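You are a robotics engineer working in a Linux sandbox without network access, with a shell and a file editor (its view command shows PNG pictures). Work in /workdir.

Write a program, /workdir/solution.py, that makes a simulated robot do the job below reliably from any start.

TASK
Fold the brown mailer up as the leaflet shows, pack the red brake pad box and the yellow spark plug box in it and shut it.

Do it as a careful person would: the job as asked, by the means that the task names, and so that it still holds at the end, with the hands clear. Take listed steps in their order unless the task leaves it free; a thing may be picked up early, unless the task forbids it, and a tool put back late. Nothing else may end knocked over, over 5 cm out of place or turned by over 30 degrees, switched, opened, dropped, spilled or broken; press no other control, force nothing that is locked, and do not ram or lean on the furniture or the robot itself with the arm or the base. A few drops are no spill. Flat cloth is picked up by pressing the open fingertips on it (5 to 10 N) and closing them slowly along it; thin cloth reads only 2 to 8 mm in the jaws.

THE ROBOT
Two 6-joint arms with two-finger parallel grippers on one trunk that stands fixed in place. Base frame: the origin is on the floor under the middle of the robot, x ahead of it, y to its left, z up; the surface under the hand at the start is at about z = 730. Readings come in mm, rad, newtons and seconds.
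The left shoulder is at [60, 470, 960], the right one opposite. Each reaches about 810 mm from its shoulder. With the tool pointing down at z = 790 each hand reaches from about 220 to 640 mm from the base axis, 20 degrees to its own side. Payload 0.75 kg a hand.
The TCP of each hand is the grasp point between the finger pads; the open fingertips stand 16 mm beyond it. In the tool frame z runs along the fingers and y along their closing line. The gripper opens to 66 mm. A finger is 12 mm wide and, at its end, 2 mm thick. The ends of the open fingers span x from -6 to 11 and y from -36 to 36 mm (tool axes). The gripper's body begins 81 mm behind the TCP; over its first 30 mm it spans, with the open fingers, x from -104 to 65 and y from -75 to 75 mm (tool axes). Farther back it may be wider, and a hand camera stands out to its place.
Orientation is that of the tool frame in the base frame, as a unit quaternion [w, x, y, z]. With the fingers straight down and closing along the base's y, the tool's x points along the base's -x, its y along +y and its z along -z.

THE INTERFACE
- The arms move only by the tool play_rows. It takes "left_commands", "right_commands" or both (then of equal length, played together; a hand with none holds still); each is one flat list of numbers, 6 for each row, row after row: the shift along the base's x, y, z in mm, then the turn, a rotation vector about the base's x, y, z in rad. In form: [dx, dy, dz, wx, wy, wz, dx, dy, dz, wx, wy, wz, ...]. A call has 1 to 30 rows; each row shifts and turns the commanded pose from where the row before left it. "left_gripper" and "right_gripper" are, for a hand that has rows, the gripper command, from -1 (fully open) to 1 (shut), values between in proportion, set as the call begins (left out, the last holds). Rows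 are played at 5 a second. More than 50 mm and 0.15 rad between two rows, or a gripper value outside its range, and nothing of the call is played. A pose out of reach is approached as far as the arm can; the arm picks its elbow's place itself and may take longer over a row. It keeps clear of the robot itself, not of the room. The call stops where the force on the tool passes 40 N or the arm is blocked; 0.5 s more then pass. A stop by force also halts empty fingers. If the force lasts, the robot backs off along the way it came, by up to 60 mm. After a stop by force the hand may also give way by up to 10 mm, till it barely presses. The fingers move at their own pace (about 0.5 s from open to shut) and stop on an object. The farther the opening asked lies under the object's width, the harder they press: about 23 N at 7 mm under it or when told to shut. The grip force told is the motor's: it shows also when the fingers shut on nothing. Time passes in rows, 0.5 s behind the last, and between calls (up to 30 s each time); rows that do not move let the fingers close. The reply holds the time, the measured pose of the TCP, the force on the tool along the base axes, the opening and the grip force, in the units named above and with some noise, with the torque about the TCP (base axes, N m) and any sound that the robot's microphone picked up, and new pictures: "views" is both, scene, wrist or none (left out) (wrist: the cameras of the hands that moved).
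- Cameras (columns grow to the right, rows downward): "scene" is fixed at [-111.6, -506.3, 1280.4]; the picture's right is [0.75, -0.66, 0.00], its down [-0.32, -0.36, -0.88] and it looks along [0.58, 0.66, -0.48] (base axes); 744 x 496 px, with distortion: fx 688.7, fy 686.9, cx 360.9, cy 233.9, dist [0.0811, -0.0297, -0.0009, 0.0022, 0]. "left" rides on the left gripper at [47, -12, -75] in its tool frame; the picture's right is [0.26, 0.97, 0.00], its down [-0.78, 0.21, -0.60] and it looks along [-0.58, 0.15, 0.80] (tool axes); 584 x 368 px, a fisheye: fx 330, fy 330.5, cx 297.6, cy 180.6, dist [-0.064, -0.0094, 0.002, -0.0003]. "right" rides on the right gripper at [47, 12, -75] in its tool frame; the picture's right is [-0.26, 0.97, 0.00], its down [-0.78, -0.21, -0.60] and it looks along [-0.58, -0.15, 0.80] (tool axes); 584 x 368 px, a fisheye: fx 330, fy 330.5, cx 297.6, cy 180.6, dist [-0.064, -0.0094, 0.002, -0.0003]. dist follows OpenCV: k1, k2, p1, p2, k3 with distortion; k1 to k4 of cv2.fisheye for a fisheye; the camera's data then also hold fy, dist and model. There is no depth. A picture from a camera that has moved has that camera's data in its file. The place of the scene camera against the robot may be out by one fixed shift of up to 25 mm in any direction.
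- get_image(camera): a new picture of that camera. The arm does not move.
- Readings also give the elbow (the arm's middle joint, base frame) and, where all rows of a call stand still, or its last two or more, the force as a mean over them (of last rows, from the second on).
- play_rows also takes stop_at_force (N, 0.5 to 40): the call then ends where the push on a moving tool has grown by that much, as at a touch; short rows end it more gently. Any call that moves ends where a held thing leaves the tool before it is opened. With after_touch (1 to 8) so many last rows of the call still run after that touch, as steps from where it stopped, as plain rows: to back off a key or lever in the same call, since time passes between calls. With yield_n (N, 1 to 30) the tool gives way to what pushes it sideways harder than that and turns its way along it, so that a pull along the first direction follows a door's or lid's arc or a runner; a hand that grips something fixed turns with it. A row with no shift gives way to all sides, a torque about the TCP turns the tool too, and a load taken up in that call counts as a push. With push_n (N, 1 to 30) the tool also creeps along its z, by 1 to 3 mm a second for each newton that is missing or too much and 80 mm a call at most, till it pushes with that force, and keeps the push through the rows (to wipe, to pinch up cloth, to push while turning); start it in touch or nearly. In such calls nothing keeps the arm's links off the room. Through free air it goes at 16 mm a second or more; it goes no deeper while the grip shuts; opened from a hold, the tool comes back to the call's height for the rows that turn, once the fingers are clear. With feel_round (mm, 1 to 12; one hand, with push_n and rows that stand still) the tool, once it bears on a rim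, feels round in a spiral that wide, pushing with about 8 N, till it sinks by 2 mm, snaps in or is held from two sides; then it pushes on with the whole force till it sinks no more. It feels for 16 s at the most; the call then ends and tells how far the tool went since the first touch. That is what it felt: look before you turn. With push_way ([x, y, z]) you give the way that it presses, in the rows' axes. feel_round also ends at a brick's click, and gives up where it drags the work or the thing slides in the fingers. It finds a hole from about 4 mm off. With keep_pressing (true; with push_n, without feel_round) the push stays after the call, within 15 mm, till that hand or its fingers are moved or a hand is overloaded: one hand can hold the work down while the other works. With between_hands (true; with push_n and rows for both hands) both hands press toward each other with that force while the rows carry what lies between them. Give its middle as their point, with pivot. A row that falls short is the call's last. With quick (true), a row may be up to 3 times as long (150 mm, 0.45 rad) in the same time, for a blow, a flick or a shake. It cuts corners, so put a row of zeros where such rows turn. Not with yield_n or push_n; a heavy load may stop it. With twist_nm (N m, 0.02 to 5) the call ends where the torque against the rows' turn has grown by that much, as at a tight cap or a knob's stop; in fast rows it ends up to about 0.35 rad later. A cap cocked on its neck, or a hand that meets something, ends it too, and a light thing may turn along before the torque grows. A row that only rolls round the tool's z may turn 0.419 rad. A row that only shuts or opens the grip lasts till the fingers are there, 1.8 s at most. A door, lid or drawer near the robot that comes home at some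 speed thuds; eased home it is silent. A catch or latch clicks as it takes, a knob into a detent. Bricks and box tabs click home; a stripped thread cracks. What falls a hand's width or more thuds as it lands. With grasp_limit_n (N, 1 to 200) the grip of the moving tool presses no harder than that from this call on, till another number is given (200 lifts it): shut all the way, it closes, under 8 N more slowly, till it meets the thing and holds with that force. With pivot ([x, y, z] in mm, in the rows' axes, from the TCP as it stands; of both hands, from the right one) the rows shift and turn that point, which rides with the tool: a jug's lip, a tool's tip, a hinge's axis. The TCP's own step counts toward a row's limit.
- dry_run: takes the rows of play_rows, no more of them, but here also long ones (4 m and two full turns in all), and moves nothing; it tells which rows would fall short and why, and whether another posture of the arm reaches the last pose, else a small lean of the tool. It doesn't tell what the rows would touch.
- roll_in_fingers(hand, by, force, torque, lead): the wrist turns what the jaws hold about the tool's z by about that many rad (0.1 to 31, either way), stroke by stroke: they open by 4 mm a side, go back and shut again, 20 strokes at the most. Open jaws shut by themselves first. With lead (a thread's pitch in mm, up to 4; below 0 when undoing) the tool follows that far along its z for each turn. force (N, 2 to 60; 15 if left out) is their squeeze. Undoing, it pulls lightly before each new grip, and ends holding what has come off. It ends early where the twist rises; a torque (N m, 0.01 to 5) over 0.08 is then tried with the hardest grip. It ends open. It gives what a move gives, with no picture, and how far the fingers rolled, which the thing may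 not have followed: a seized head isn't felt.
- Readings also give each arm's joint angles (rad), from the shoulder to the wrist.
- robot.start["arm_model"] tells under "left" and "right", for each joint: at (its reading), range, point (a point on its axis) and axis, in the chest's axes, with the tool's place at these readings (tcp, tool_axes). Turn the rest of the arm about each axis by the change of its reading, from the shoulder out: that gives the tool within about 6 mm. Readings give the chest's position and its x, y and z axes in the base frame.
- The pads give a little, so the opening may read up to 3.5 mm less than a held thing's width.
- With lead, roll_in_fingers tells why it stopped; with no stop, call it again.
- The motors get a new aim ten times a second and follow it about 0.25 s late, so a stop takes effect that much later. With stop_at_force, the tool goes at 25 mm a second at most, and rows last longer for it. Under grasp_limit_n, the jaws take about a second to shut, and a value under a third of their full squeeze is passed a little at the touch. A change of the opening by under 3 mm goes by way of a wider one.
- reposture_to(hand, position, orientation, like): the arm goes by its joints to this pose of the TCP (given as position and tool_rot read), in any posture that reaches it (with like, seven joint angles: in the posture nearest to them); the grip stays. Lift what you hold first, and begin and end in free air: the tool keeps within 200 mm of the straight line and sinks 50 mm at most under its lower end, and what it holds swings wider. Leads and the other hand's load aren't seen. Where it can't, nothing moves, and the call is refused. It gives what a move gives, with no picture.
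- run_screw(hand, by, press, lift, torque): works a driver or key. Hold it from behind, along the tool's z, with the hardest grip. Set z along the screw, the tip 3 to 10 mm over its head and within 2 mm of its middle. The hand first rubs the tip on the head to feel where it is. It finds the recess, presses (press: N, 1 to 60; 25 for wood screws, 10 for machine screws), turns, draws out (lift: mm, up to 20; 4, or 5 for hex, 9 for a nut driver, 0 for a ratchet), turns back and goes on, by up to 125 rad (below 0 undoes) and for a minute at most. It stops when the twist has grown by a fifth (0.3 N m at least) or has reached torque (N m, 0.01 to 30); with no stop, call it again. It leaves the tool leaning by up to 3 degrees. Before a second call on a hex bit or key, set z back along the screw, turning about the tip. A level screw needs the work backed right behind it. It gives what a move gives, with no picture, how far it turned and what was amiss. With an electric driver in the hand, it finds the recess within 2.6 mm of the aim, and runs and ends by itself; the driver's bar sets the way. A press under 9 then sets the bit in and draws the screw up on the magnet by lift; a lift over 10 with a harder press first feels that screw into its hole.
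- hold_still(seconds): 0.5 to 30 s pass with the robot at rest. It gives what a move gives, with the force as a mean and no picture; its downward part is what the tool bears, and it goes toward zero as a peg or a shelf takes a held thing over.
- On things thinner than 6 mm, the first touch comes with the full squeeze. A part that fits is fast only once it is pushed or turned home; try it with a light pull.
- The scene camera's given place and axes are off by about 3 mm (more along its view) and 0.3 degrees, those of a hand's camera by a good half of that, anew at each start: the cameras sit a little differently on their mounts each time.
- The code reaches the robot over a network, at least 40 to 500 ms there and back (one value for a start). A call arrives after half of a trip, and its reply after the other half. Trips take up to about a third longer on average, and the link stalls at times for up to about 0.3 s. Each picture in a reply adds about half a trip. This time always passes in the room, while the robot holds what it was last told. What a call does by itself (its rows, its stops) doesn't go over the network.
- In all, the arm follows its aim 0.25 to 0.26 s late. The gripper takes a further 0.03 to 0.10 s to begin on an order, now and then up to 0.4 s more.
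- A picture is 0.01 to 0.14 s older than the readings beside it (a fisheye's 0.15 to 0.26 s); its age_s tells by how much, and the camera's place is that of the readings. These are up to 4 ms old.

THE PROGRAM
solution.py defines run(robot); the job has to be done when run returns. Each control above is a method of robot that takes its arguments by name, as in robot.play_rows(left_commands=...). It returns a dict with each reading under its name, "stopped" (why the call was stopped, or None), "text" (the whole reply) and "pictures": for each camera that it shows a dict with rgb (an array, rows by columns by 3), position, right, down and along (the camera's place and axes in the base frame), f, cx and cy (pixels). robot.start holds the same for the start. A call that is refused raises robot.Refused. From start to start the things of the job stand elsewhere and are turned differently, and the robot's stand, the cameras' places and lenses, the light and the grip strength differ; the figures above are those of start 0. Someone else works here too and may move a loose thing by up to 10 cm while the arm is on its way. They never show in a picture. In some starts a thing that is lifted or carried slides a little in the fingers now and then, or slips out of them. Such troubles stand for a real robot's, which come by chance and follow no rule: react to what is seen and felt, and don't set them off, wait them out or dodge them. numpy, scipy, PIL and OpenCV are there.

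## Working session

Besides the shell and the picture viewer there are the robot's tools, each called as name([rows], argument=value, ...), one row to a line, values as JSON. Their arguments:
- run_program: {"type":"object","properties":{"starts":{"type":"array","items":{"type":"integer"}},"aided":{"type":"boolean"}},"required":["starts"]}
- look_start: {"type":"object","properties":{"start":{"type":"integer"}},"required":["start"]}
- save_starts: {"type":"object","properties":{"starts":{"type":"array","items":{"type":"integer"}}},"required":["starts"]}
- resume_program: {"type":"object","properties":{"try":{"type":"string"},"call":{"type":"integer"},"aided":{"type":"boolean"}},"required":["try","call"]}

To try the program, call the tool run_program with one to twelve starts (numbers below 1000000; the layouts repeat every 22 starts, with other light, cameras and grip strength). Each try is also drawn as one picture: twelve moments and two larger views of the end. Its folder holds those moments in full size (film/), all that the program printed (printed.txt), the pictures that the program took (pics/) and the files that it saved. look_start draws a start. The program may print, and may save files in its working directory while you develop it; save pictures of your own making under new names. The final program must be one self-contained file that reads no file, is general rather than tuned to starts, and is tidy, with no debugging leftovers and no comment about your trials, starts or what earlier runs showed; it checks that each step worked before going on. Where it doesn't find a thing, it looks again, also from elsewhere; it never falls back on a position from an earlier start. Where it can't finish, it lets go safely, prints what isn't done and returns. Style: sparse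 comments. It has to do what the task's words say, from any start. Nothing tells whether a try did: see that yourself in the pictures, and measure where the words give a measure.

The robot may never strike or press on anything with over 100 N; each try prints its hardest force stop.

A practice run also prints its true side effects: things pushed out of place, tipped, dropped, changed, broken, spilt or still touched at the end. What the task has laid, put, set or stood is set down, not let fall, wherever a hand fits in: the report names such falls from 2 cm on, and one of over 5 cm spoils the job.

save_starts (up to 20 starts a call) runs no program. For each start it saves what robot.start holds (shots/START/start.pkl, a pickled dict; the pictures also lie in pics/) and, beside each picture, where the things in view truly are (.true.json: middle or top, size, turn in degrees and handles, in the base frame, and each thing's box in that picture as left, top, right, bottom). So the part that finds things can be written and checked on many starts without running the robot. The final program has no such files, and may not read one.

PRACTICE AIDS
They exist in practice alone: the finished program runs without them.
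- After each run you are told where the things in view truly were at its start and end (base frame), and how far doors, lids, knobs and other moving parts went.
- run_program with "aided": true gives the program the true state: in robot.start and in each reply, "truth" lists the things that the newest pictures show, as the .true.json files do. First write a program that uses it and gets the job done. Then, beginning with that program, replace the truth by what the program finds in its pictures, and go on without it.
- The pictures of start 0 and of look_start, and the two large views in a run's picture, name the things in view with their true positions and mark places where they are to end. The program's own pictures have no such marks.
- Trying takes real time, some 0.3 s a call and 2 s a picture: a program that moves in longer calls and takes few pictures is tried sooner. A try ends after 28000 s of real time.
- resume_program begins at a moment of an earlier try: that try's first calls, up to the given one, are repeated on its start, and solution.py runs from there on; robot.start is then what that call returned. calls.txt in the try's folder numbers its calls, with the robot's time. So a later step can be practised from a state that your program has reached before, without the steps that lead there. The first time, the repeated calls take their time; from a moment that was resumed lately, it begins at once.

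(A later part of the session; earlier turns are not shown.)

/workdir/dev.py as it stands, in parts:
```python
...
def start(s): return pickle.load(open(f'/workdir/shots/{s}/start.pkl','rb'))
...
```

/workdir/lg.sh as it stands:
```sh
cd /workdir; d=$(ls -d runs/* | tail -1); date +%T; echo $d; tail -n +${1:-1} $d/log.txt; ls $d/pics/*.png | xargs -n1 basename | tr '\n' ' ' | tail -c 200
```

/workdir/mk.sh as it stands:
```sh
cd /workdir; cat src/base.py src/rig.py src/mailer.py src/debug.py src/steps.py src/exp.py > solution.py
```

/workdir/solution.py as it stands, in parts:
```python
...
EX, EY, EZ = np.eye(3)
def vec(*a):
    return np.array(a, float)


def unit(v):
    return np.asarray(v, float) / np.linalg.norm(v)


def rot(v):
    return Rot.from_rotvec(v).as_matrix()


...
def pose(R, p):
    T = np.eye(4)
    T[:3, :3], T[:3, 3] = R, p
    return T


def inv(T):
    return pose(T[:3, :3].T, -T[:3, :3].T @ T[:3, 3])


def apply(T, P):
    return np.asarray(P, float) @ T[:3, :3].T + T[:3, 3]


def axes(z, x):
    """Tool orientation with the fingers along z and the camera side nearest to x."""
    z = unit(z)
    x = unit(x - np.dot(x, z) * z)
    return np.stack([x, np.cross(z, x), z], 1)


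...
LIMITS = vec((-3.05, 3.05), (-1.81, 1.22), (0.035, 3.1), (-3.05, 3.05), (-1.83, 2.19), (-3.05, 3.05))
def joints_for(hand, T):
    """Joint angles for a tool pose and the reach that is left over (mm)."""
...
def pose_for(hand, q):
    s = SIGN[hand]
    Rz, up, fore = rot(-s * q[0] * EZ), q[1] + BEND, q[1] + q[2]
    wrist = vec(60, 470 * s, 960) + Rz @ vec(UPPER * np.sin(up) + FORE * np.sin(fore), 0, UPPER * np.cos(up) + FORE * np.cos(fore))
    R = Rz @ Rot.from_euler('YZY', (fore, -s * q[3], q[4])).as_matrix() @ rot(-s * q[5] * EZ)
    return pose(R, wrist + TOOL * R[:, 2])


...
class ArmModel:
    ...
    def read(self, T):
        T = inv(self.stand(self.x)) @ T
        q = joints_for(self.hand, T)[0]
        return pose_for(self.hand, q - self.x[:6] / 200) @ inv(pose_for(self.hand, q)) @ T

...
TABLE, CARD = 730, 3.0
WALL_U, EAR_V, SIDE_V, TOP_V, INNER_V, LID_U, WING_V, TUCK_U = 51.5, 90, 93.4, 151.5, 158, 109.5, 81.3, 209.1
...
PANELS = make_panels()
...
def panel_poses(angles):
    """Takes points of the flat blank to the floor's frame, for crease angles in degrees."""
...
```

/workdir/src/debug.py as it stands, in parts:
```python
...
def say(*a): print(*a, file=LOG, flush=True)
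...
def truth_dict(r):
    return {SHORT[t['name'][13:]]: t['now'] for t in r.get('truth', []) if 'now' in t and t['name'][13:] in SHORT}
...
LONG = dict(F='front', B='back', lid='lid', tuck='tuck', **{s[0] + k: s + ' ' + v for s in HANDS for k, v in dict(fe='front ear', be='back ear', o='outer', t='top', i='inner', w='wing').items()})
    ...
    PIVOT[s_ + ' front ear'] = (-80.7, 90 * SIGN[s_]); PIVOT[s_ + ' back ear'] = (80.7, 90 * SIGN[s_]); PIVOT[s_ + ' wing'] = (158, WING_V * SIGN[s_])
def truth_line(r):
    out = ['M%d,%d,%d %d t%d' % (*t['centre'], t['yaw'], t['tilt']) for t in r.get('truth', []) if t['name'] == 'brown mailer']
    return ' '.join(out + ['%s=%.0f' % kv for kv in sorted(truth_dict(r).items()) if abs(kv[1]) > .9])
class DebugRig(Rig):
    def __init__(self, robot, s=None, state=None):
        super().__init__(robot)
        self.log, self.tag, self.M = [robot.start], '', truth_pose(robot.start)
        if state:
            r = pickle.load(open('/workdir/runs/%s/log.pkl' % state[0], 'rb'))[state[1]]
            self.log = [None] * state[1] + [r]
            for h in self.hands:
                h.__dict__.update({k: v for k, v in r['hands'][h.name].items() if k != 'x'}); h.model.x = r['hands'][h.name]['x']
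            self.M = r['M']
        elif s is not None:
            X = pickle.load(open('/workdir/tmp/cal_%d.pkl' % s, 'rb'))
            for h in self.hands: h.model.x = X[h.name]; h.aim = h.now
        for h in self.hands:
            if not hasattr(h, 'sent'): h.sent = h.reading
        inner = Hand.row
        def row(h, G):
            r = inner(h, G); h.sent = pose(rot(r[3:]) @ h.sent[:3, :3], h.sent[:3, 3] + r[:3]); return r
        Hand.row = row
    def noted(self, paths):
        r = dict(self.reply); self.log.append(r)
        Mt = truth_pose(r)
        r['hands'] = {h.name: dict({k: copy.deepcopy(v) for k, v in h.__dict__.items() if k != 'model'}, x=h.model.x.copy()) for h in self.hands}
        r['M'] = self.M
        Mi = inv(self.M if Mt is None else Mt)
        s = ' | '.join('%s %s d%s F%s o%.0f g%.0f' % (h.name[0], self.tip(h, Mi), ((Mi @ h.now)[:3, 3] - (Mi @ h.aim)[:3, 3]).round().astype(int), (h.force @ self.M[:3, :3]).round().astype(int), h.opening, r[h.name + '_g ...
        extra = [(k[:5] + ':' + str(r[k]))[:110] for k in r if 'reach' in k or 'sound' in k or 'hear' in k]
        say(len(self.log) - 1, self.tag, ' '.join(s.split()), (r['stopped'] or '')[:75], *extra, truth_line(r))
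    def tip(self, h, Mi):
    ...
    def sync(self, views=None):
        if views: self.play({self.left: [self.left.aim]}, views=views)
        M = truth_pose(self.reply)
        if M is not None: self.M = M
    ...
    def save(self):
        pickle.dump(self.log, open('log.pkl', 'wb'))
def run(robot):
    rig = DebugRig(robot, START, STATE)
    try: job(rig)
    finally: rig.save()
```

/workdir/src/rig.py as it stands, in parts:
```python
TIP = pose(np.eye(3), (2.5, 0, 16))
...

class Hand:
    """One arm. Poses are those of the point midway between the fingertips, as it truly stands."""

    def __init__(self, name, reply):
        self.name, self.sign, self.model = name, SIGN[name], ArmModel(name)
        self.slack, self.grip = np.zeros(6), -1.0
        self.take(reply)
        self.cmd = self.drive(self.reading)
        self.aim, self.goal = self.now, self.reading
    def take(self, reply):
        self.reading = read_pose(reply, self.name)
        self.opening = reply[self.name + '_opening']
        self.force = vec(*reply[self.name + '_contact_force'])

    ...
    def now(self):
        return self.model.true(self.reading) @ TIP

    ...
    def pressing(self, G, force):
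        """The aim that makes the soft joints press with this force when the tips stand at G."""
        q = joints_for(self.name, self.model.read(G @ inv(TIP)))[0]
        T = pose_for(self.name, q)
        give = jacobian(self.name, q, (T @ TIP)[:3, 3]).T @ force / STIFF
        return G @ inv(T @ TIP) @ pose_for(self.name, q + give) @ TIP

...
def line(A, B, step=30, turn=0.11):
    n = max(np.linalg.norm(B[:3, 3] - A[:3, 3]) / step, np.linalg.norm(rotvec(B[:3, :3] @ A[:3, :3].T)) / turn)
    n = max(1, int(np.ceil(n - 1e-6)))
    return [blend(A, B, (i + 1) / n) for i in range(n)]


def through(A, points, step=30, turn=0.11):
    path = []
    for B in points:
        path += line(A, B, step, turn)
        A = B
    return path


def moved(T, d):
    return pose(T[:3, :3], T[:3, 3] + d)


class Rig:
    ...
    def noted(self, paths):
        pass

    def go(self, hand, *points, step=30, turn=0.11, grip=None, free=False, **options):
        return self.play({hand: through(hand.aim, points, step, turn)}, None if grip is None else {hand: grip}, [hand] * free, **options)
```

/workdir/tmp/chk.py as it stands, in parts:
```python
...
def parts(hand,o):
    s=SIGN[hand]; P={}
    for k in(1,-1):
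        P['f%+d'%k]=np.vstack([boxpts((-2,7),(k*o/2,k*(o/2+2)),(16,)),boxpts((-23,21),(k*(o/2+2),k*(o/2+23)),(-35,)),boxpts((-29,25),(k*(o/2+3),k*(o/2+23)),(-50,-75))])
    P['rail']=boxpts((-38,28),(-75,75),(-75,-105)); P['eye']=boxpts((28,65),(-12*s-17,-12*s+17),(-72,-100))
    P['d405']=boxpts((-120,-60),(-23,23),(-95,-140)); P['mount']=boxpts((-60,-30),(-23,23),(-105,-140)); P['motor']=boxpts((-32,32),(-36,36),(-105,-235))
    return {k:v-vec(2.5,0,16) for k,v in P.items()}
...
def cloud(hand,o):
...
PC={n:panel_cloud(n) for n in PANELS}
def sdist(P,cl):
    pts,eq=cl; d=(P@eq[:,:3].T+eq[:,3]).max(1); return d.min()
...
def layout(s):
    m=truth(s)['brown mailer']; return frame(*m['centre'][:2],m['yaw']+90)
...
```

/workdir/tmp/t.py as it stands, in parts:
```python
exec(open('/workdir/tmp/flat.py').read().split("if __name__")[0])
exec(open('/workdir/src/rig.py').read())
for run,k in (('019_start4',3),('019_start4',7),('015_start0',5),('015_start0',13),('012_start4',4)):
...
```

```bash
cd /workdir
cat > src/steps.py <<'E'


def grip_for(opening):
    return 1 - opening / 33


def lean(u, v):
    """The way up the fingers, leaning by these angles (degrees) toward u and v."""
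    return unit((np.tan(np.radians(u)), np.tan(np.radians(v)), 1))


def heading(degrees):
    return rot(np.radians(degrees) * EZ) @ EX


def flat(x, y, yaw):
    return pose(rot(np.radians(yaw) * EZ), (x, y, TABLE))


def ramp(x, a, b):
    return float(np.clip((x - a) / (b - a), 0, 1))


def on_panel(name, point, angles):
    return apply(panel_poses(angles)[name], point)


def finger(tip, shaft, other, opening, flip):
    """The pose that puts one fingertip at tip; the other finger lies toward other."""
    z = -unit(shaft)
    y = unit(other - np.dot(other, z) * z)
    return pose(np.stack([np.cross(flip * y, z), flip * y, z], 1), tip + y * (opening / 2 + 0.5))


def tool(tip, shaft, camera):
    return pose(axes(-unit(shaft), camera), tip)


def resting(point, toward, tilt, flip):
    """Both fingertips on the card, the hand leaning toward a heading; flip 1 has the camera on the lower side."""
    t = np.radians(tilt)
    return tool((*point, CARD + 4.5 * np.sin(t)), np.sin(t) * heading(toward) + np.cos(t) * EZ, flip * heading(toward))


def backed(T, d):
    return moved(T, -d * T[:3, 2])


class Job:
    def __init__(self, rig):
        self.rig, self.L, self.R = rig, rig.left, rig.right
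        self.M, self.angles = None, {}

    def at(self, hand, T, force=(0, 0, 0)):
        return hand.pressing(self.M @ T, self.M[:3, :3] @ force)

    def travel(self, hand, *points, opening=None):
        path, A = [], hand.aim
        for B in points:
            path += swing(hand, A, B)
            A = B
        return self.rig.play({hand: path}, None if opening is None else {hand: grip_for(opening)}, free=[hand])

    def park(self, hand):
        T = tool((310, 60 + 270 * hand.sign, TABLE + 200), EZ, heading(180 - 45 * hand.sign))
        self.travel(hand, pose(hand.aim[:3, :3], (*hand.aim[:2, 3], max(hand.aim[2, 3], TABLE + 110))), T)

    def press(self, hand, T, force, opening=60):
        T = hand.rest = self.M @ T
        self.travel(hand, moved(T, 110 * EZ), moved(T, 25 * EZ), opening=opening)
        self.rig.go(hand, moved(T, 7 * EZ), step=8, free=True)
        return self.rig.go(hand, T, hand.pressing(T, -force * EZ), step=4)

    def unpress(self, hand):
        self.rig.go(hand, hand.rest, moved(hand.rest, 10 * EZ), step=5)
        self.rig.go(hand, moved(hand.rest, 110 * EZ), free=True)

    def drag(self, hand, T, *goals):
        self.press(hand, T, 4)
        for goal in goals:
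            lead = np.zeros(3)
            for _ in range(3):
                way = ((goal @ T)[:3, 3] - hand.now[:3, 3]) * (1, 1, 0)
                self.rig.go(hand, moved(hand.pressing(goal @ T, -4 * EZ), lead), step=10, turn=0.04, still=1)
                miss = ((goal @ T)[:3, 3] - hand.now[:3, 3]) * (1, 1, 0)
                if np.linalg.norm(miss) < 4:
                    break
                lead += miss
        hand.rest = moved(goal @ T, -miss)
        self.M = moved(goal, -miss)
        self.rig.go(hand, hand.pressing(hand.rest, -4 * EZ), step=10)
        self.unpress(hand)

    def bite(self, hand, panel, edge, out, flip, arc, opening=40, tilt=18):
        """Butts the inside of one fingertip against a free edge and lifts the edge by friction."""
        shaft = np.sin(np.radians(tilt)) * out + np.cos(np.radians(tilt)) * EZ
        at = lambda p, force=(0, 0, 0): self.at(hand, finger(p, shaft, -out, opening, flip), force)
        p = vec(*edge, 1)
        self.rig.go(hand, at(p + 9 * out + 25 * EZ), free=True)
        self.rig.go(hand, at(p + 8 * out + 6 * EZ), step=8, free=True)
        self.rig.go(hand, at(p + 7 * out), at(p + 7 * out, -2 * EZ), step=3)
        self.rig.go(hand, at(p - 1.5 * out, -0.7 * out - 2 * EZ), at(p, -2.5 * out - EZ), step=4)
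        path = []
        for angles, push in arc:
            P = panel_poses(angles)[panel]
            path.append(at(apply(P, p), -push * P[:3, :3] @ out))
        self.rig.go(hand, *path, step=5)
        return at

    def crack_wing(self):
        L, R = self.L, self.R
        self.press(R, resting((150, -30), -120, 28, 1), 12)
        self.travel(L, self.M @ finger(vec(170, 142, 110), lean(0, 18), -EY, 40, -1), opening=40)
        at = self.bite(L, 'left wing', (170, 131.5), EY, -1, [({'left wing': a}, 2.5) for a in (0, 10, 20, 28)])
        self.rig.go(L, L.aim, still=12)
        self.rig.go(L, at(vec(170, 140, 18)), at(vec(170, 150, 40)), step=10, free=True)
        self.unpress(R)

    def raise_back(self):
        L, R = self.L, self.R
        self.press(R, resting((-30, -55), 0, 5, 1), 12)

        def under(angle, r, v, force=(0, 0, 0)):
            shaft = lean(0, 50)
            other = rot(-shaft * np.radians(np.clip(angle - 10, 0, 90))) @ -EY
            tip = on_panel('back', (WALL_U + r, v, -1), {'back': angle})
            return self.at(L, finger(np.maximum(tip, (-999, -999, 2)), shaft, other, 40, -1), force)
        self.travel(L, moved(under(0, 112, 145), 25 * EZ), opening=40)
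        self.rig.go(L, under(0, 112, 142), under(0, 112, 139, -EZ), under(0, 112, 118, -EZ - EY), step=6)
        arc = [under(*a) for a in ((8, 112, 108), (18, 110, 92), (30, 100, 78), (45, 92, 72), (60, 88, 70), (75, 88, 70), (88, 88, 70))]
        for k in (slice(0, 2), slice(2, 4), slice(4, 7)):
            self.rig.go(L, *arc[k], step=10)
        self.rig.robot.hold_still(seconds=8)
        self.rig.go(L, *arc[-2:2:-1], under(35, 95, 90), under(35, 95, 170), step=15, free=True)
        self.unpress(R)

    def fold_front(self):
        L, R = self.L, self.R
        self.press(R, resting((22, -50), -120, 25, 1), 15, 40)
        self.travel(L, self.M @ finger(vec(-120, 50, 110), lean(-18, 0), EX, 50, 1), opening=50)
        at = self.bite(L, 'front', (-LID_U, 50), -EX, 1, [({'front': a}, 2.5) for a in (0, 10, 20, 26)], 50)
        self.rig.go(L, L.aim, still=12)
        self.rig.go(L, at(vec(-118, 50, 20)), step=10)
        self.bite(L, 'front', (-LID_U + 1, 50), -EX, 1, [({'front': a}, 2.5 * ramp(a, 45, 15)) for a in (0, 10, 20, 30)], 50)
        arc = [at(vec(-85, 50, 28))] + [at(on_panel('front', (-WALL_U - 42, 50, -0.5), {'front': a})) for a in (70, 90, 110, 130, 150)]
        for k in (slice(0, 1), slice(1, 3), slice(3, 6)):
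            self.rig.go(L, *arc[k], step=10)
        self.rig.robot.hold_still(seconds=12)
        self.rig.go(L, *arc[-2:0:-1], at(vec(-85, 50, 45)), at(vec(-85, 50, 110)), step=15, free=True)
        self.unpress(R)
E
python3 - <<'E'
s=open('/workdir/src/rig.py').read()
s=s.replace("""def through(""","""def swing(hand, A, B, step=40, turn=0.13):
    \"\"\"A straight path on which the tool turns the way that its wrist can follow.\"\"\"
    a, b = (joints_for(hand.name, T @ inv(TIP))[0] for T in (A, B))
    for n in range(1, 200):
        path = [pose(pose_for(hand.name, a + t * (b - a))[:3, :3], A[:3, 3] + t * (B[:3, 3] - A[:3, 3])) for t in np.linspace(0, 1, n + 1)]
        if all(len(line(P, Q, step, turn)) == 1 for P, Q in zip(path, path[1:])):
            return path[1:-1] + [B]


def through(""")
open('/workdir/src/rig.py','w').write(s)
s=open('/workdir/src/debug.py').read()
s=s[:s.index('def run(robot):')]+'''class Debug:
    def look(self, views='both'):
        rig = self.rig
        if not OFFLINE:
            rig.sync(views); self.M = rig.M
            self.angles.update({LONG[k]: v for k, v in truth_dict(rig.reply).items()})
OFFLINE = False
def run(robot):
    rig = DebugRig(robot, START, STATE)
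    job = type('J', (Debug, Job), {})(rig); job.M = rig.M; rig.job = job
    if STATE: job.M, job.angles = rig.log[-1]['job']
    try: script(job)
    finally: rig.save()
'''
s=s.replace("        r['M'] = self.M\n","        r['M'] = self.M; r['job'] = (self.job.M, dict(self.job.angles))\n")
s=s.replace("say(len(self.log) - 1, self.tag,","f = sys._getframe(2)\n        while f.f_code.co_name in ('go', 'play', 'travel', 'sync'): f = f.f_back\n        say(len(self.log) - 1, f.f_code.co_name,")
s=s.replace("        inner = Hand.row\n","""        still = robot.hold_still
        def hold_still(**k):
            self.reply = still(**k)
            for h in self.hands: h.take(self.reply)
            (lambda: self.noted([h for h in self.hands if h.now[2, 3] < 900]))()
        robot.hold_still = hold_still
        inner = Hand.row
""")
s=s.replace("if abs(kv[1]) > .9","if abs(kv[1] - LAST.get(kv[0], 0)) > .9 and not LAST.update([kv])").replace("def truth_line(r):","LAST = {}\ndef truth_line(r):")
s=s.replace("['M%d,%d,%d %d t%d' % (*t['centre'], t['yaw'], t['tilt']) for t in r.get('truth', []) if t['name'] == 'brown mailer']","['M%d,%d,%d %d t%d' % (*t['centre'], t['yaw'] + 90, t['tilt']) for t in r.get('truth', []) if t['name'] == 'brown mailer']\n    if out == LAST.get('M'): out = []\n    elif out: LAST['M'] = out")
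open('/workdir/src/debug.py','w').write(s)
E
cat > tmp/off.py <<'E'
# offline run of script(): ideal tracking, reports reach / limits / keep-out / hand-hand trouble
import sys,os; os.chdir('/workdir/tmp')
exec(open('/workdir/tmp/chk.py').read())
exec(open('/workdir/solution.py').read().replace('class Hand:','class Hand:',1))
from dev import start
OFFLINE=True
PANELCHECK=[a for a in sys.argv[2:]]
class Off(Rig):
    def play(self,paths,grips=None,free=(),still=0,views='none',**o):
        for h,g in (grips or {}).items(): h.grip=g
        f=sys._getframe(1)
        while f.f_code.co_name in('go','travel'): f=f.f_back
        name=f.f_code.co_name+':%d<'%f.f_lineno+f.f_back.f_code.co_name; worst={}
        def note(k,v,lim):
            if v<lim and v<worst.get(k,1e9): worst[k]=v
        n=max(len(p) for p in paths.values()); self.t+=(n+still)*.2+.8
        for i in range(n):
            for h,p in paths.items():
                h.aim=p[min(i,len(p)-1)]; h.reading=h.goal=h.aim@inv(TIP); h.opening=33*(1-h.grip)
                q,sp=joints_for(h.name,h.reading); note(h.name[0]+' reach',sp,10)
                lim=np.minimum(q-LIMITS[:,0],LIMITS[:,1]-q); note(h.name[0]+' limit%d'%(lim.argmin()+1),lim.min()*57,6)
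                for k,v in parts(h.name,h.opening).items():
                    W=apply(h.aim,cloud(h.name,h.opening)[k][0]); note(h.name[0]+' base '+k,np.maximum(W[:,0]-179,W[:,2]-838).min(),8)
                    if k[0]!='f': note(h.name[0]+' table '+k,W[:,2].min()-730,25)
            if (i%3==0 or i==n-1) and np.linalg.norm(self.left.aim[:3,3]-self.right.aim[:3,3])<330:
                Tl,Tr=self.left.aim,self.right.aim
                for k,c in cloud('left',self.left.opening).items():
                    for k2,c2 in cloud('right',self.right.opening).items():
                        note('hands %s/%s'%(k,k2),max(sdist(apply(inv(Tr)@Tl,c[0]),c2),sdist(apply(inv(Tl)@Tr,c2[0]),c)),20)
            if i%2==0 or i==n-1:
                PP=panel_poses(self.job.angles)
                for h in paths:
                    for k,c in cloud(h.name,h.opening).items():
                        if k[0]=='f' and k not in PANELCHECK: continue
                        for pn in PANELS: note('%s %s/%s'%(h.name[0],k,pn.replace(' ','_')),sdist(apply(inv(h.aim)@self.job.M@PP[pn],PC[pn]),c)-1.5,5 if k[0]!='f' else -1)
        if worst: print(name,' '.join('[%s %d]'%kv for kv in worst.items()))
        return True
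class Fake:
    def __init__(s,k): s.start=start(k)
    def hold_still(s,seconds): pass
k=int(sys.argv[1]); rig=Off(Fake(k)); rig.t=0
job=type('J',(Debug,Job),{})(rig); job.M=layout(k); rig.job=job
script(job); print('time %d'%rig.t)
E
cat > src/exp.py <<'E'


START, STATE = 4, None
def script(j):
    L, R = j.L, j.R
    j.park(R)
    x, y = j.M[:2, 3]
    j.drag(L, resting((25, 40), 0, 0, -1), moved(j.M, (125 - y) * EY), flat(min(x + 5, 300), 125, 0))
    j.park(L); j.look()
    L.watch = -1
    j.crack_wing()
    j.raise_back()
    j.angles.update(back=50)
    j.park(R); j.park(L); j.look()
    L.watch = 0
    j.drag(L, resting((-10, 40), 0, 0, -1), flat(390, 125, 0))
    j.park(L); j.look()
    L.watch = -1
    j.fold_front()
    j.park(R); j.park(L); j.look()
E
sh mk.sh; python3 tmp/off.py 4; python3 tmp/off.py 6
```

```text
press:456<crack_wing [r limit2 3]
press:457<crack_wing [r limit2 2]
press:458<crack_wing [r limit2 0]
unpress:461<crack_wing [r limit2 0]
unpress:462<crack_wing [r limit2 4]
press:457<raise_back [r limit2 5]
press:458<raise_back [r limit2 2] [r base d405 -5]
raise_back:515<script [l table rail 17]
raise_back:518<script [l table rail 24]
unpress:461<raise_back [r limit2 3] [r base d405 -1]
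drag:470<script [l d405/lid -13] [l d405/tuck -23] [l rail/lid 1] [l rail/left_wing 1] [l mount/lid 3]
bite:486<fold_front [l base rail 6]
bite:487<fold_front [l base rail 6]
fold_front:529<script [l base rail 7]
bite:486<fold_front [l base rail 7]
bite:487<fold_front [l base rail 7]
fold_front:533<script [hands rail/d405 13] [hands d405/motor 7]
fold_front:533<script [hands rail/d405 5] [hands d405/motor 0] [hands f+1/d405 9] [hands d405/d405 3] [hands d405/mount 5]
fold_front:535<script [hands f+1/d405 11] [hands rail/d405 8] [hands d405/d405 14] [hands d405/mount 18] [hands d405/motor 3]
unpress:462<fold_front [hands d405/rail 5]
park:452<script [hands d405/rail 5]
time 147
press:458<raise_back [r base d405 -8] [r base mount 1]
raise_back:515<script [l table rail 17]
raise_back:518<script [l table rail 24]
unpress:461<raise_back [r base d405 -4] [r base mount 4]
press:457<drag [l base eye 3]
press:458<drag [l base eye 2]
drag:470<script [l d405/lid -13] [l d405/tuck -23] [l rail/lid -16] [l rail/left_wing -16] [l mount/lid -3] [l mount/tuck -15] [l rail/tuck 0] [l motor/lid -3] [l motor/tuck -5] [l motor/left_wing 4]
bite:486<fold_front [l base rail 6]
bite:487<fold_front [l base rail 6]
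fold_front:529<script [l base rail 7]
bite:486<fold_front [l base rail 7]
bite:487<fold_front [l base rail 7]
fold_front:533<script [hands rail/d405 13] [hands d405/motor 7]
fold_front:533<script [hands rail/d405 5] [hands d405/motor 0] [hands f+1/d405 9] [hands d405/d405 3] [hands d405/mount 5]
fold_front:535<script [hands f+1/d405 11] [hands rail/d405 8] [hands d405/d405 14] [hands d405/mount 18] [hands d405/motor 3]
unpress:462<fold_front [hands d405/rail 5]
park:452<script [hands d405/rail 5]
time 148
```

```bash
cd /workdir && python3 - <<'E'
s=open('/workdir/src/steps.py').read()
s=s.replace("resting((150, -30), -120, 28, 1), 12)","resting((145, -35), -120, 35, 1), 12)")
s=s.replace("resting((-30, -55), 0, 5, 1), 12)","resting((-30, -70), 0, 4, 1), 10, 50)")
s=s.replace("resting((22, -50), -120, 25, 1), 15, 40)","resting((22, -62), -120, 28, 1), 16, 40)")
s=s.replace("EX, 50, 1), opening=50)","EX, 56, -1), opening=56)").replace("-EX, 1, [","-EX, -1, [").replace("], 50)","], 56)")
open('/workdir/src/steps.py','w').write(s)
s=open('/workdir/src/exp.py').read().replace('125','122').replace("    L.watch = -1\n    j.crack","    L.watch = 1\n    j.crack")
open('/workdir/src/exp.py','w').write(s)
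E
sh mk.sh; python3 tmp/off.py 4; python3 - <<'E'
exec(open('/workdir/solution.py').read().split('import pickle')[0]); exec(open('/workdir/src/steps.py').read())
T=finger(vec(0,0,0),lean(0,18),-EY,40,-1); print(T.round(2))
T=finger(vec(0,0,0),lean(-18,0),EX,40,-1); print(T.round(2))
E
```

```text
press:458<crack_wing [r table eye 18]
unpress:461<crack_wing [r table eye 21]
press:458<raise_back [r base d405 -2]
raise_back:515<script [l table rail 17]
raise_back:518<script [l table rail 24]
unpress:461<raise_back [r base d405 0]
drag:470<script [l d405/lid -14] [l d405/tuck -23] [l rail/lid 1] [l rail/left_wing 1] [l mount/lid 3]
bite:485<fold_front [l limit6 -3]
bite:486<fold_front [l limit6 -5]
bite:487<fold_front [l limit6 -3]
bite:488<fold_front [l limit6 -4]
bite:493<fold_front [l limit6 -5]
fold_front:528<script [l limit6 0]
fold_front:529<script [l limit6 -4]
bite:485<fold_front [l limit6 -2]
bite:486<fold_front [l limit6 -5]
bite:487<fold_front [l limit6 -3]
bite:488<fold_front [l limit6 -4]
bite:493<fold_front [l limit6 -4]
fold_front:533<script [l limit6 2]
fold_front:533<script [l limit6 5]
fold_front:533<script [hands eye/d405 9]
fold_front:535<script [hands eye/d405 18]
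unpress:462<fold_front [hands eye/rail 18]
park:452<script [hands eye/rail 18]
time 152
[[ -1.    -0.    -0.     0.  ]
 [  0.     0.95  -0.31 -19.5 ]
 [  0.    -0.31  -0.95   6.33]
 [  0.     0.     0.     1.  ]]
[[ 0.   -0.95  0.31 19.5 ]
 [-1.   -0.   -0.    0.  ]
 [ 0.   -0.31 -0.95  6.33]
 [ 0.    0.    0.    1.  ]]
```

```bash
cd /workdir && sed -i 's/flat(390, 122, 0)/flat(385, 122, -18)/; s/    L.watch = -1/    L.watch = 1/' src/exp.py && sed -i 's/resting((22, -62), -120, 28, 1)/resting((22, -62), -105, 28, 1)/' src/steps.py && sh mk.sh; python3 tmp/off.py 4
```

```text
press:458<crack_wing [r table eye 18]
unpress:461<crack_wing [r table eye 21]
press:458<raise_back [r base d405 -2]
raise_back:515<script [l table rail 17]
raise_back:518<script [l table rail 24]
unpress:461<raise_back [r base d405 0]
drag:470<script [l d405/lid -14] [l d405/tuck -23] [l rail/left_wing -12] [l rail/lid -11] [l mount/lid -3] [l mount/tuck -3]
fold_front:533<script [hands eye/d405 2]
fold_front:535<script [hands eye/d405 10]
time 149
```

run_program(starts=[4], aided=true)

```text
start 4: the program ran to its end; ended at 178 s after 77 calls; force stops 0; side effects: none; picture: runs/025_start4/film.png
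truly, at the start (base frame, mm): brown mailer middle [306.0, 24.0, 731.0], turned -98.0 degrees; red brake pad box middle [545.0, -137.0, 741.0], turned 14.0 degrees; brown mailer inside top [310.0, 24.0, 733.0], turned -98.0 degrees; yellow spark plug box middle [524.0, -251.0, 741.0], turned 76.0 degrees; round orange lens middle [405.0, -300.0, 754.0], turned -90.0 degrees; round orange lens middle [305.0, -300.0, 754.0], turned -90.0 degrees; chrome reflector bowl middle [370.0, -385.0, 741.0], turned -90.0 degrees; blue jet kit box middle [324.0, -230.0, 739.0], turned -90.0 degrees; large white bulb middle [280.0, -417.0, 757.0], turned -90.0 degrees; brown mailer left outer wall middle [324.0, 146.0, 731.0], turned to -0.0 degrees (shut 90.0, open 0.0); brown mailer left back ear middle [400.0, 124.0, 731.0], turned to 0.0 degrees (shut 90.0, open 0.0); brown mailer back wall middle [386.0, 13.0, 731.0], turned to -0.0 degrees (shut 90.0, open 0.0); black lamp housing middle [485.0, -435.0, 744.0], turned -90.0 degrees; brown mailer left wall top middle [328.0, 178.0, 731.0], turned to -0.0 degrees (shut 90.0, open 0.0); red reflector button middle [360.0, -457.0, 737.0], turned -90.0 degrees; brown mailer left front ear middle [244.0, 147.0, 731.0], turned to -0.0 degrees (shut 90.0, open 0.0)
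truly, at the end (base frame, mm): brown mailer middle [379.0, 118.0, 732.0], turned -112.0 degrees; red brake pad box middle [545.0, -137.0, 741.0], turned 14.0 degrees; brown mailer inside top [382.0, 117.0, 733.0], turned -112.0 degrees; round orange lens middle [305.0, -300.0, 754.0], turned -90.0 degrees; blue jet kit box middle [324.0, -230.0, 739.0], turned -90.0 degrees; round orange lens middle [405.0, -300.0, 754.0], turned -90.0 degrees; brown mailer left front ear middle [347.0, 252.0, 732.0], turned to 0.0 degrees (shut 90.0, open 0.0); brown mailer left inner wall middle [448.0, 291.0, 732.0], turned to -0.0 degrees (shut 90.0, open 0.0); brown mailer left wall top middle [436.0, 262.0, 732.0], turned to 0.0 degrees (shut 90.0, open 0.0); brown mailer left outer wall middle [424.0, 232.0, 732.0], turned to 0.3 degrees (shut 90.0, open 0.0); brown mailer right inner wall middle [309.0, -54.0, 732.0], turned to -0.0 degrees (shut 90.0, open 0.0); chrome reflector bowl middle [370.0, -385.0, 741.0], turned -90.0 degrees; brown mailer front wall middle [304.0, 148.0, 732.0], turned to 0.0 degrees (shut 90.0, open 0.0); large white bulb middle [280.0, -417.0, 757.0], turned -90.0 degrees; brown mailer right wall top middle [321.0, -25.0, 732.0], turned to -0.0 degrees (shut 90.0, open 0.0); brown mailer right outer wall middle [333.0, 5.0, 732.0], turned to 0.1 degrees (shut 90.0, open 0.0)
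truly, parts that move: brown mailer left outer wall turns from 90 (shut) to 0 (open) degrees: -0 at the start, -0 to 0.5 on the way, 0.3 at the end; brown mailer left back ear turns from 90 (shut) to 0 (open) degrees: 0 at the start, 0 to 0.3 on the way, 0.3 at the end; brown mailer back wall turns from 90 (shut) to 0 (open) degrees: -0 at the start, -0.1 to 0.1 on the way, 0 at the end; brown mailer left wall top turns from 90 (shut) to 0 (open) degrees: -0 at the start, -0 to -0 on the way, 0 at the end; brown mailer left front ear turns from 90 (shut) to 0 (open) degrees: -0 at the start, -0 to -0 on the way, 0 at the end; brown mailer right inner wall turns from 90 (shut) to 0 (open) degrees: -0 at the start, -0 to -0 on the way, -0 at the end; brown mailer right wall top turns from 90 (shut) to 0 (open) degrees: -0 at the start, -0 to -0 on the way, -0 at the end; brown mailer right outer wall turns from 90 (shut) to 0 (open) degrees: -0 at the start, -0 to 0.1 on the way, 0.1 at the end
```

```bash
cd /workdir && sh lg.sh 1 | grep -v park
```

```text
18:37:18
runs/025_start4
2 press l [24.4 39.1 27.2] d[-1 -1 -1] F[ 2 -2 3] o60 g0  
3 press l [25.6 42.1 7.4] d[ 0 2 -3] F[-3 2 4] o60 g0  
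4 press l [24.8 37.1 3.9] d[ 2 -5 6] F[-2 2 8] o60 g0  
5 drag l [19.5 65.2 3.7] d[ 1 -6 4] F[ 7 -9 -2] o60 g0  M303,93,731 -10 t0
6 drag l [19.6 65.3 3.5] d[ 1 -9 4] F[ 6 -8 0] o60 g0  M304,95,731 -11 t0
7 drag l [20.4 66.1 3.8] d[ 5 -3 4] F[ 7 -5 -3] o60 g0  M299,98,731 -8 t0
8 drag l [20.3 66. 3.5] d[ 2 -2 4] F[-8 7 7] o60 g0  
9 unpress l [22.1 64.5 13.1] d[ 2 -2 0] F[ 3 -3 -7] o60 g0  M299,98,732 -8 t0
10 unpress l [ 21. 66.3 111.7] d[ 1 0 -1] F[ 0 0 -6] o60 g0  
12 look l [-21.4 231.3 197.9] d[-1 0 -2] F[0 0 4] o60 g0  
13 press r [144.3 -33.6 35.3] d[-1 2 5] F[ -4 -10 4] o60 g0  
14 press r [145.9 -34.8 11.7] d[ 1 0 -1] F[ -5 -11 5] o60 g0  
15 press r [144.9 -36. 6. ] d[ 9 16 30] F[-1 -4 16] o60 g0  M298,97,732 -8 t0
16 crack_wing l [169.7 143.9 110.5] d[-1 1 1] F[-10 4 1] o40 g0  
17 bite l [172.7 138.6 26.1] d[ 2 -3 0] F[3 0 3] o40 g0  
18 bite l [170.6 141.1 7.4] d[0 1 0] F[-7 3 3] o40 g0  
19 bite l [170.5 140.2 1.6] d[ 1 -1 3] F[ 1 0 12] o40 g0  
20 bite l [172.5 131.9 2.6] d[ 8 16 0] F[-3 6 -2] o41 g3  
21 bite l [163.2 110.9 20.8] d[-2 -1 -5] F[ 0 -1 -7] o40 g0  
22 crack_wing l [164. 110.7 22.2] d[-1 -1 -3] F[ 2 -1 -5] o40 g0  
23 crack_wing l [172. 153.3 36.4] d[ 1 2 -4] F[12 -4 -8] o40 g0  
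24 unpress r [144.7 -34. 9.8] d[-1 0 -6] F[ 6 13 -8] o60 g0  
25 unpress r [143.5 -35.4 110.8] d[-2 -1 -5] F[ 1 0 -6] o60 g0  
26 press r [-28.1 -67.7 35.1] d[2 2 7] F[1 3 3] o50 g0  
27 press r [-29.6 -69.8 10.5] d[0 0 0] F[-1 -3 4] o50 g0  
28 press r [-28. -69.5 2.9] d[ 4 9 14] F[ 3 4 16] o50 g0  M298,98,731 -8 t0
29 raise_back l [163.6 145.4 31.3] d[0 0 4] F[1 0 3] o40 g0  
30 raise_back l [168.8 132.2 2.8] d[ 9 19 2] F[-10 10 12] o40 g1  
31 raise_back l [167.3 120.7 33.7] d[15 23 1] F[13 5 -4] o40 g1  M300,96,731 -9 t0 lw=37
32 raise_back l [112.6 74.3 60.2] d[-2 -2 -5] F[10 -3 -7] o40 g0  lw=14
33 raise_back l [52. 70.8 85.8] d[-2 -2 -3] F[ 8 -3 -7] o40 g0  
34 hold_still l [51.2 70.9 86.7] d[-3 -2 -3] F[ 6 -3 -5] o40 g0 | r [-28.1 -69.1 2.9] d[ 3 8 14] F[ 1 0 16] o50 g0  
35 raise_back l [124.2 172.9 50.7] d[-1 -2 -3] F[ 8 -1 -8] o40 g0  
36 unpress r [-29.5 -69.3 10.4] d[ 0 1 -3] F[ 3 13 -6] o50 g0  M300,97,732 -9 t0
37 unpress r [-30.4 -72.5 109.5] d[-1 -2 -4] F[-1 0 -6] o50 g0  
40 look l [-15.9 249. 197.4] d[-1 1 -3] F[-3 1 2] o40 g0  
41 press l [-11.3 41. 30.9] d[-1 1 3] F[ 0 -1 3] o60 g0  
42 press l [-8.5 39.6 9.5] d[1 0 0] F[-4 4 4] o60 g0  
43 press l [-10.4 39.8 3.4] d[ 2 -2 4] F[-1 2 15] o60 g0  M300,97,731 -9 t0
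44 drag l [-2.4 46.8 3.9] d[ 0 -10 5] F[-9 3 10] o60 g0  M369,110,731 -19 t0
45 drag l [-0.4 51.5 3.9] d[ 3 -5 5] F[ 2 -4 6] o60 g0  M376,119,731 -20 t0
46 drag l [-0.3 51.5 3.7] d[7 1 5] F[ 9 -4 1] o60 g0  
47 drag l [-0.1 51.2 4. ] d[ 4 -1 5] F[-10 7 12] o60 g0  M376,118,731 -20 t0
48 unpress l [ 1.7 51.1 10.8] d[ 3 -1 -2] F[ 7 -6 -6] o60 g0  M377,118,731 -20 t0
49 unpress l [ -3.4 53.1 109.1] d[-2 1 -4] F[ 1 -1 -5] o60 g0  
51 look l [-136.2 177.2 200.7] d[-1 1 1] F[ 8 -4 -1] o60 g0  
52 press r [ 20.4 -61.4 33.3] d[-2 1 3] F[ 0 -4 3] o40 g0  
53 press r [ 24.9 -60.2 15.7] d[3 2 4] F[-2 -9 4] o40 g0  
54 press r [ 22.7 -62.7 5.2] d[ 6 24 34] F[ 2 2 22] o40 g0  M376,117,731 -20 t0
55 fold_front l [-121.5 51.7 110.6] d[-2 1 1] F[ 1 -1 4] o56 g0  
56 bite l [-117.7 51.4 25.7] d[0 1 0] F[ 1 -1 4] o56 g0  
57 bite l [-116.3 50.4 7.2] d[0 0 0] F[-4 3 4] o56 g0  
58 bite l [-116.3 50.4 1. ] d[ 1 -1 1] F[ 1 -1 4] o56 g0  
59 bite l [-110.6 48.7 1.8] d[-3 -3 0] F[ 0 -3 -2] o57 g2  M377,117,731 -21 t0
60 bite l [-103. 49.5 26.8] d[ 0 -1 0] F[ 0 0 -7] o56 g0  M378,117,731 -22 t0
61 fold_front l [-102. 49.3 27.4] d[ 1 -1 0] F[ 0 0 -6] o56 g0  
62 fold_front l [-119.1 47.1 20.6] d[2 0 1] F[ 6 -4 -6] o56 g0  
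63 bite l [-121.2 46.8 25.7] d[-1 -1 0] F[ 0 1 -7] o56 g0  
64 bite l [-117.3 48.8 7. ] d[2 2 0] F[-5 4 4] o56 g0  
65 bite l [-119.6 47.2 0.9] d[ 0 -1 1] F[0 1 2] o56 g0  
66 bite l [-110.7 47.8 1.4] d[-2 -2 -1] F[ 1 -3 -6] o56 g1  
67 bite l [-102.9 48.6 29.4] d[0 0 0] F[ 0 1 -7] o56 g0  
68 fold_front l [-89.2 48.1 28.6] d[-1 0 1] F[-6 5 3] o56 g0  
69 fold_front l [-57.6 48.6 44.4] d[-1 0 1] F[-7 3 2] o56 g0  
70 fold_front l [-20.4 49.5 26.2] d[-1 0 2] F[-7 4 4] o56 g0  
71 hold_still l [-18. 49. 26.1] d[ 1 -1 2] F[-3 1 2] o56 g0 | r [ 22.6 -63.1 5.5] d[ 6 23 34] F[ 1 2 25] o40 g1  
72 fold_front l [-89.3 46.7 109.6] d[-1 -1 0] F[-1 0 -7] o56 g0  
73 unpress r [ 20.6 -63.6 9.1] d[-2 -1 -6] F[ 2 14 -7] o40 g0  M379,118,732 -22 t0
74 unpress r [ 20.8 -63.4 107.7] d[-2 -1 -7] F[ 0 2 -6] o40 g0  
77 look l [-131.6 197.4 200.4] d[0 0 0] F[-2 1 -3] o56 g0  
000_left.png 000_right.png 000_scene.png 015_left.png 015_scene.png 053_left.png 053_scene.png 067_left.png 067_scene.png 099_left.png 099_scene.png 
```

```bash
cd /workdir && cat > src/exp.py <<'E'


START, STATE = 4, ('025_start4', 55)
def script(j):
    L, R = j.L, j.R
    rig = j.rig
    rig.go(L, j.M @ finger(vec(-120, 50, 40), lean(-18, 0), EX, 56, -1))
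    j.look('wrist')
    for tilt, push, over in ((18, 3, 0), (18, 3, 3), (18, 6, 3), (8, 3, 0), (8, 3, 3), (8, 6, 3), (3, 3, 3), (25, 3, 3), (25, 6, 3)):
        rig.quiet = True
        at = lambda p, force=(0, 0, 0): j.at(L, finger(p, lean(-tilt, 0), EX, 56, -1), force)
        p = vec(-LID_U, 50, 1)
        rig.sync(); j.M = rig.M
        rig.go(L, at(p - 9 * EX + 20 * EZ), free=True)
        rig.go(L, at(p - 8 * EX + 5 * EZ), step=8, free=True)
        rig.go(L, at(p - 7 * EX), at(p - 7 * EX, -4 * EZ), step=3)
        rig.quiet = False
        say('trial', tilt, push, over)
        rig.go(L, at(p + over * EX, push * EX - 4 * EZ), step=3)
        rig.go(L, at(p + over * EX + 4 * EZ, push * EX), step=3)
        rig.go(L, at(p + over * EX + 11 * EZ, push * EX), step=3)
        rig.quiet = True
        rig.go(L, at(p - 9 * EX + 10 * EZ), step=8)
E
python3 - <<'E'
s=open('/workdir/src/debug.py').read()
s=s.replace("        say(len(self.log) - 1, f.f_code","        if getattr(self, 'quiet', 0) and not r['stopped'] and not extra: return\n        say(len(self.log) - 1, f.f_code")
open('/workdir/src/debug.py','w').write(s)
E
sh mk.sh; sed -n '55,56p' runs/025_start4/calls.txt; wc -l runs/025_start4/calls.txt
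```

```text
55 124.2 s play_rows
56 125.5 s play_rows
77 runs/025_start4/calls.txt
```

resume_program(try="025_start4", call=55, aided=true)

```text
start 4: the program ran to its end; ended at 219 s after 65 calls; force stops 2, the hardest at 41 N; side effects: none; picture: runs/026_start4/film.png
truly, at the start (base frame, mm): brown mailer middle [306.0, 24.0, 731.0], turned -98.0 degrees; red brake pad box middle [545.0, -137.0, 741.0], turned 14.0 degrees; brown mailer inside top [310.0, 24.0, 733.0], turned -98.0 degrees; yellow spark plug box middle [524.0, -251.0, 741.0], turned 76.0 degrees; round orange lens middle [405.0, -300.0, 754.0], turned -90.0 degrees; round orange lens middle [305.0, -300.0, 754.0], turned -90.0 degrees; chrome reflector bowl middle [370.0, -385.0, 741.0], turned -90.0 degrees; blue jet kit box middle [324.0, -230.0, 739.0], turned -90.0 degrees; large white bulb middle [280.0, -417.0, 757.0], turned -90.0 degrees; brown mailer left outer wall middle [324.0, 146.0, 731.0], turned to -0.0 degrees (shut 90.0, open 0.0); brown mailer left back ear middle [400.0, 124.0, 731.0], turned to 0.0 degrees (shut 90.0, open 0.0); brown mailer back wall middle [386.0, 13.0, 731.0], turned to -0.0 degrees (shut 90.0, open 0.0); black lamp housing middle [485.0, -435.0, 744.0], turned -90.0 degrees; brown mailer left wall top middle [328.0, 178.0, 731.0], turned to -0.0 degrees (shut 90.0, open 0.0); red reflector button middle [360.0, -457.0, 737.0], turned -90.0 degrees; brown mailer left front ear middle [244.0, 147.0, 731.0], turned to -0.0 degrees (shut 90.0, open 0.0)
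truly, at the end (base frame, mm): brown mailer middle [403.0, 114.0, 732.0], turned -126.0 degrees; red brake pad box middle [545.0, -137.0, 741.0], turned 14.0 degrees; brown mailer inside top [406.0, 112.0, 733.0], turned -126.0 degrees; yellow spark plug box middle [524.0, -251.0, 741.0], turned 76.0 degrees; brown mailer right outer wall middle [331.0, 15.0, 732.0], turned to 0.1 degrees (shut 90.0, open 0.0); brown mailer front wall middle [338.0, 161.0, 732.0], turned to 0.3 degrees (shut 90.0, open 0.0); brown mailer right back ear middle [401.0, -23.0, 732.0], turned to 0.2 degrees (shut 90.0, open 0.0); brown mailer left front ear middle [405.0, 251.0, 732.0], turned to 0.0 degrees (shut 90.0, open 0.0); brown mailer right wall top middle [312.0, -11.0, 732.0], turned to -0.0 degrees (shut 90.0, open 0.0); brown mailer back wall middle [468.0, 67.0, 731.0], turned to 0.0 degrees (shut 90.0, open 0.0); brown mailer right front ear middle [273.0, 69.0, 732.0], turned to 0.0 degrees (shut 90.0, open 0.0); brown mailer right inner wall middle [293.0, -37.0, 732.0], turned to -0.0 degrees (shut 90.0, open 0.0); brown mailer left outer wall middle [475.0, 213.0, 732.0], turned to 0.1 degrees (shut 90.0, open 0.0); brown mailer right lid wing middle [472.0, -63.0, 732.0], turned to 0.2 degrees (shut 90.0, open 0.0); brown mailer left wall top middle [494.0, 239.0, 732.0], turned to -0.0 degrees (shut 90.0, open 0.0); brown mailer lid middle [532.0, 20.0, 732.0], turned to 0.0 degrees (shut 90.0, open 0.0)
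truly, parts that move: brown mailer left outer wall turns from 90 (shut) to 0 (open) degrees: -0 at the start, -0 to 0.6 on the way, 0.1 at the end; brown mailer left back ear turns from 90 (shut) to 0 (open) degrees: 0 at the start, 0 to 0.1 on the way, 0.1 at the end; brown mailer back wall turns from 90 (shut) to 0 (open) degrees: -0 at the start, -0.1 to 0.2 on the way, 0 at the end; brown mailer left wall top turns from 90 (shut) to 0 (open) degrees: -0 at the start, -0 to -0 on the way, -0 at the end; brown mailer left front ear turns from 90 (shut) to 0 (open) degrees: -0 at the start, -0 to -0 on the way, 0 at the end; brown mailer right inner wall turns from 90 (shut) to 0 (open) degrees: -0 at the start, -0 to -0 on the way, -0 at the end; brown mailer right wall top turns from 90 (shut) to 0 (open) degrees: -0 at the start, -0 to -0 on the way, -0 at the end; brown mailer right outer wall turns from 90 (shut) to 0 (open) degrees: -0 at the start, -0 to 0.2 on the way, 0.1 at the end
```

```bash
cd /workdir && sh lg.sh 1 | sed 's/script //'
```

```text
18:46:01
runs/026_start4
56 l [-122.2 50.8 40.1] d[-3 0 0] F[ 2 -1 3] o56 g0  M376,117,731 -20 t0
57 look l [-122.3 50.9 39.6] d[-3 0 0] F[1 0 4] o56 g0  
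trial 18 3 0
61 l [-115.5 51.4 0.6] d[-8 -4 0] F[-21 5 22] o58 g5  M375,117,731 -20 t0
62 l [-104.7 49. 7. ] d[ 1 -1 0] F[ 0 0 -6] o56 g0  M377,117,731 -21 t0
63 l [-101.9 48.6 15.3] d[ 4 -2 2] F[ 5 -2 -9] o56 g0  
trial 18 3 3
68 l [-115.7 50.4 0.9] d[-11 -5 1] F[-24 7 23] o58 g5  
69 l [-108.1 47.6 4.7] d[-3 0 -2] F[ 1 0 -5] o56 g0  M380,117,731 -23 t0
70 l [-104. 47.3 14. ] d[1 0 0] F[ 2 -1 -7] o56 g0  
trial 18 6 3
75 l [-110.5 48.8 1. ] d[-7 -3 -1] F[-15 2 12] o57 g3  M383,117,731 -25 t0
76 l [-110.5 46.3 4.4] d[-6 1 -5] F[-4 2 -8] o57 g2  M386,116,731 -26 t0
77 l [-109.9 46.3 9.6] d[-5 2 -7] F[ -1 1 -10] o57 g2  M387,116,732 -27 t0 F=6
trial 8 3 0
82 l [-117.5 51.1 0.4] d[-11 -3 0] F[-23 4 22] o58 g6  M387,116,731 -27 t0 F=0
83 l [-111. 52.2 2.3] d[-8 1 -5] F[-7 1 -7] o57 g2  M388,116,731 -27 t0
84 l [-104.7 52.2 12. ] d[-1 2 -2] F[-1 -1 -7] o56 g0  
trial 8 3 3
89 l [-110.9 50.4 0.6] d[-7 -3 0] F[-17 3 13] o57 g4  M388,116,731 -28 t0
90 l [-110.6 49.9 2.1] d[-8 1 -5] F[-2 -1 -8] o57 g2  M390,116,732 -29 t0 F=2
91 l [-110.5 50. 8.6] d[-6 2 -6] F[ -4 0 -10] o57 g2  M391,116,732 -29 t0 F=8
trial 8 6 3
96 l [-110.5 50.7 0.6] d[-13 -4 -2] F[-24 3 22] o58 g7  M391,116,731 -30 t0 F=0
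97 l [-110.8 49.7 3.1] d[-8 5 -7] F[-3 1 -8] o57 g3  M398,115,731 -33 t0 F=2
98 l [-103. 46.6 14.1] d[ 0 3 -2] F[ 0 0 -7] o56 g0  M399,114,731 -34 t0 F=1
trial 3 3 3
103 l [-110.6 50.9 0.5] d[-6 -1 0] F[-20 3 15] o57 g3  M400,114,731 -34 t0 F=0
104 l [-110.9 50.8 1.1] d[-8 1 -6] F[-6 1 -7] o57 g3  M401,114,731 -35 t0
105 l [-111. 50.4 7. ] d[-6 3 -7] F[ -1 1 -10] o57 g2  M402,114,732 -36 t0 F=6
trial 25 3 3
110 l [-116.7 48.3 2.3] d[0 0 0] F[-1 1 -1] o57 g0 stopped in row 4 (left hand): the force on the tool passed its limit at 41  M403,114,731 -36 t0 F=0
111 l [-99.1 49.2 10.1] d[2 1 3] F[-4 0 1] o55 g0  
112 l [-95.4 48.4 19.7] d[5 0 6] F[ 7 0 -7] o55 g0  
trial 25 6 3
117 l [-116.8 47.6 1.8] d[0 0 0] F[2 0 0] o59 g0 stopped in row 6 (left hand): the force on the tool passed its limit at 40  
118 l [-95. 49.7 11.9] d[1 1 2] F[-3 0 2] o56 g0  M403,114,732 -36 t0
119 l [-92.2 50.3 22.2] d[3 1 5] F[ 5 1 -5] o56 g0  
077_left.png 
```

```bash
cd /workdir
cat > src/exp.py <<'E'


START, STATE = 4, ('025_start4', 16)
def script(j):
    L, R = j.L, j.R
    rig = j.rig
    rig.go(L, j.M @ finger(vec(170, 142, 40), lean(0, 8), -EY, 64, -1), grip=grip_for(64))
    j.look('wrist')
    for tilt, push, down, top in ((8, 2, 3, 9), (8, 3, 3, 9), (8, 1.5, 5, 9), (14, 2, 3, 9), (4, 2, 3, 9), (8, 2.5, 3, 35)):
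        rig.quiet = True
        rig.sync(); j.M = rig.M
        at = lambda p, force=(0, 0, 0): j.at(L, finger(p, lean(0, tilt), -EY, 64, -1), force)
        p = vec(170, 131.5, 0.5)
        way = np.cross(EZ, apply(j.M, p) - vec(60, 470, 0)); way = unit(j.M[:3, :3].T @ way); way *= -np.sign(way[1])
        q = p + 5 * way / way[1]
        rig.go(L, at(q + 20 * EZ), free=True)
        rig.go(L, at(q + 6 * EZ), step=8, free=True)
        rig.go(L, at(q), at(q, -down * EZ), step=3)
        rig.quiet = False
        say('trial', tilt, push, down, way.round(2))
        rig.go(L, at(p, push * way - down * EZ), step=6)
        rig.go(L, *[at(p, push * way - down * k * EZ) for k in (.8, .6, .4, .2, 0)], *[at(p + z * EZ, push * way) for z in (.5, 1, 1.5, 2)], step=3)
        rig.go(L, *[at(on_panel('left wing', p, {'left wing': a}), push * way) for a in np.linspace(3, min(top, 20), 3)], step=6)
        if top > 20:
            rig.go(L, *[at(on_panel('left wing', p, {'left wing': a}), push * way) for a in (25, 30)], step=6)
            rig.robot.hold_still(seconds=3)
            rig.go(L, *[at(on_panel('left wing', p, {'left wing': a}), push * way) for a in (35, 40)], step=6)
        rig.quiet = top < 20
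        rig.go(L, at(q + 10 * EZ + 5 * EY), step=8)
E
sh mk.sh
```

```text
(no output)
```

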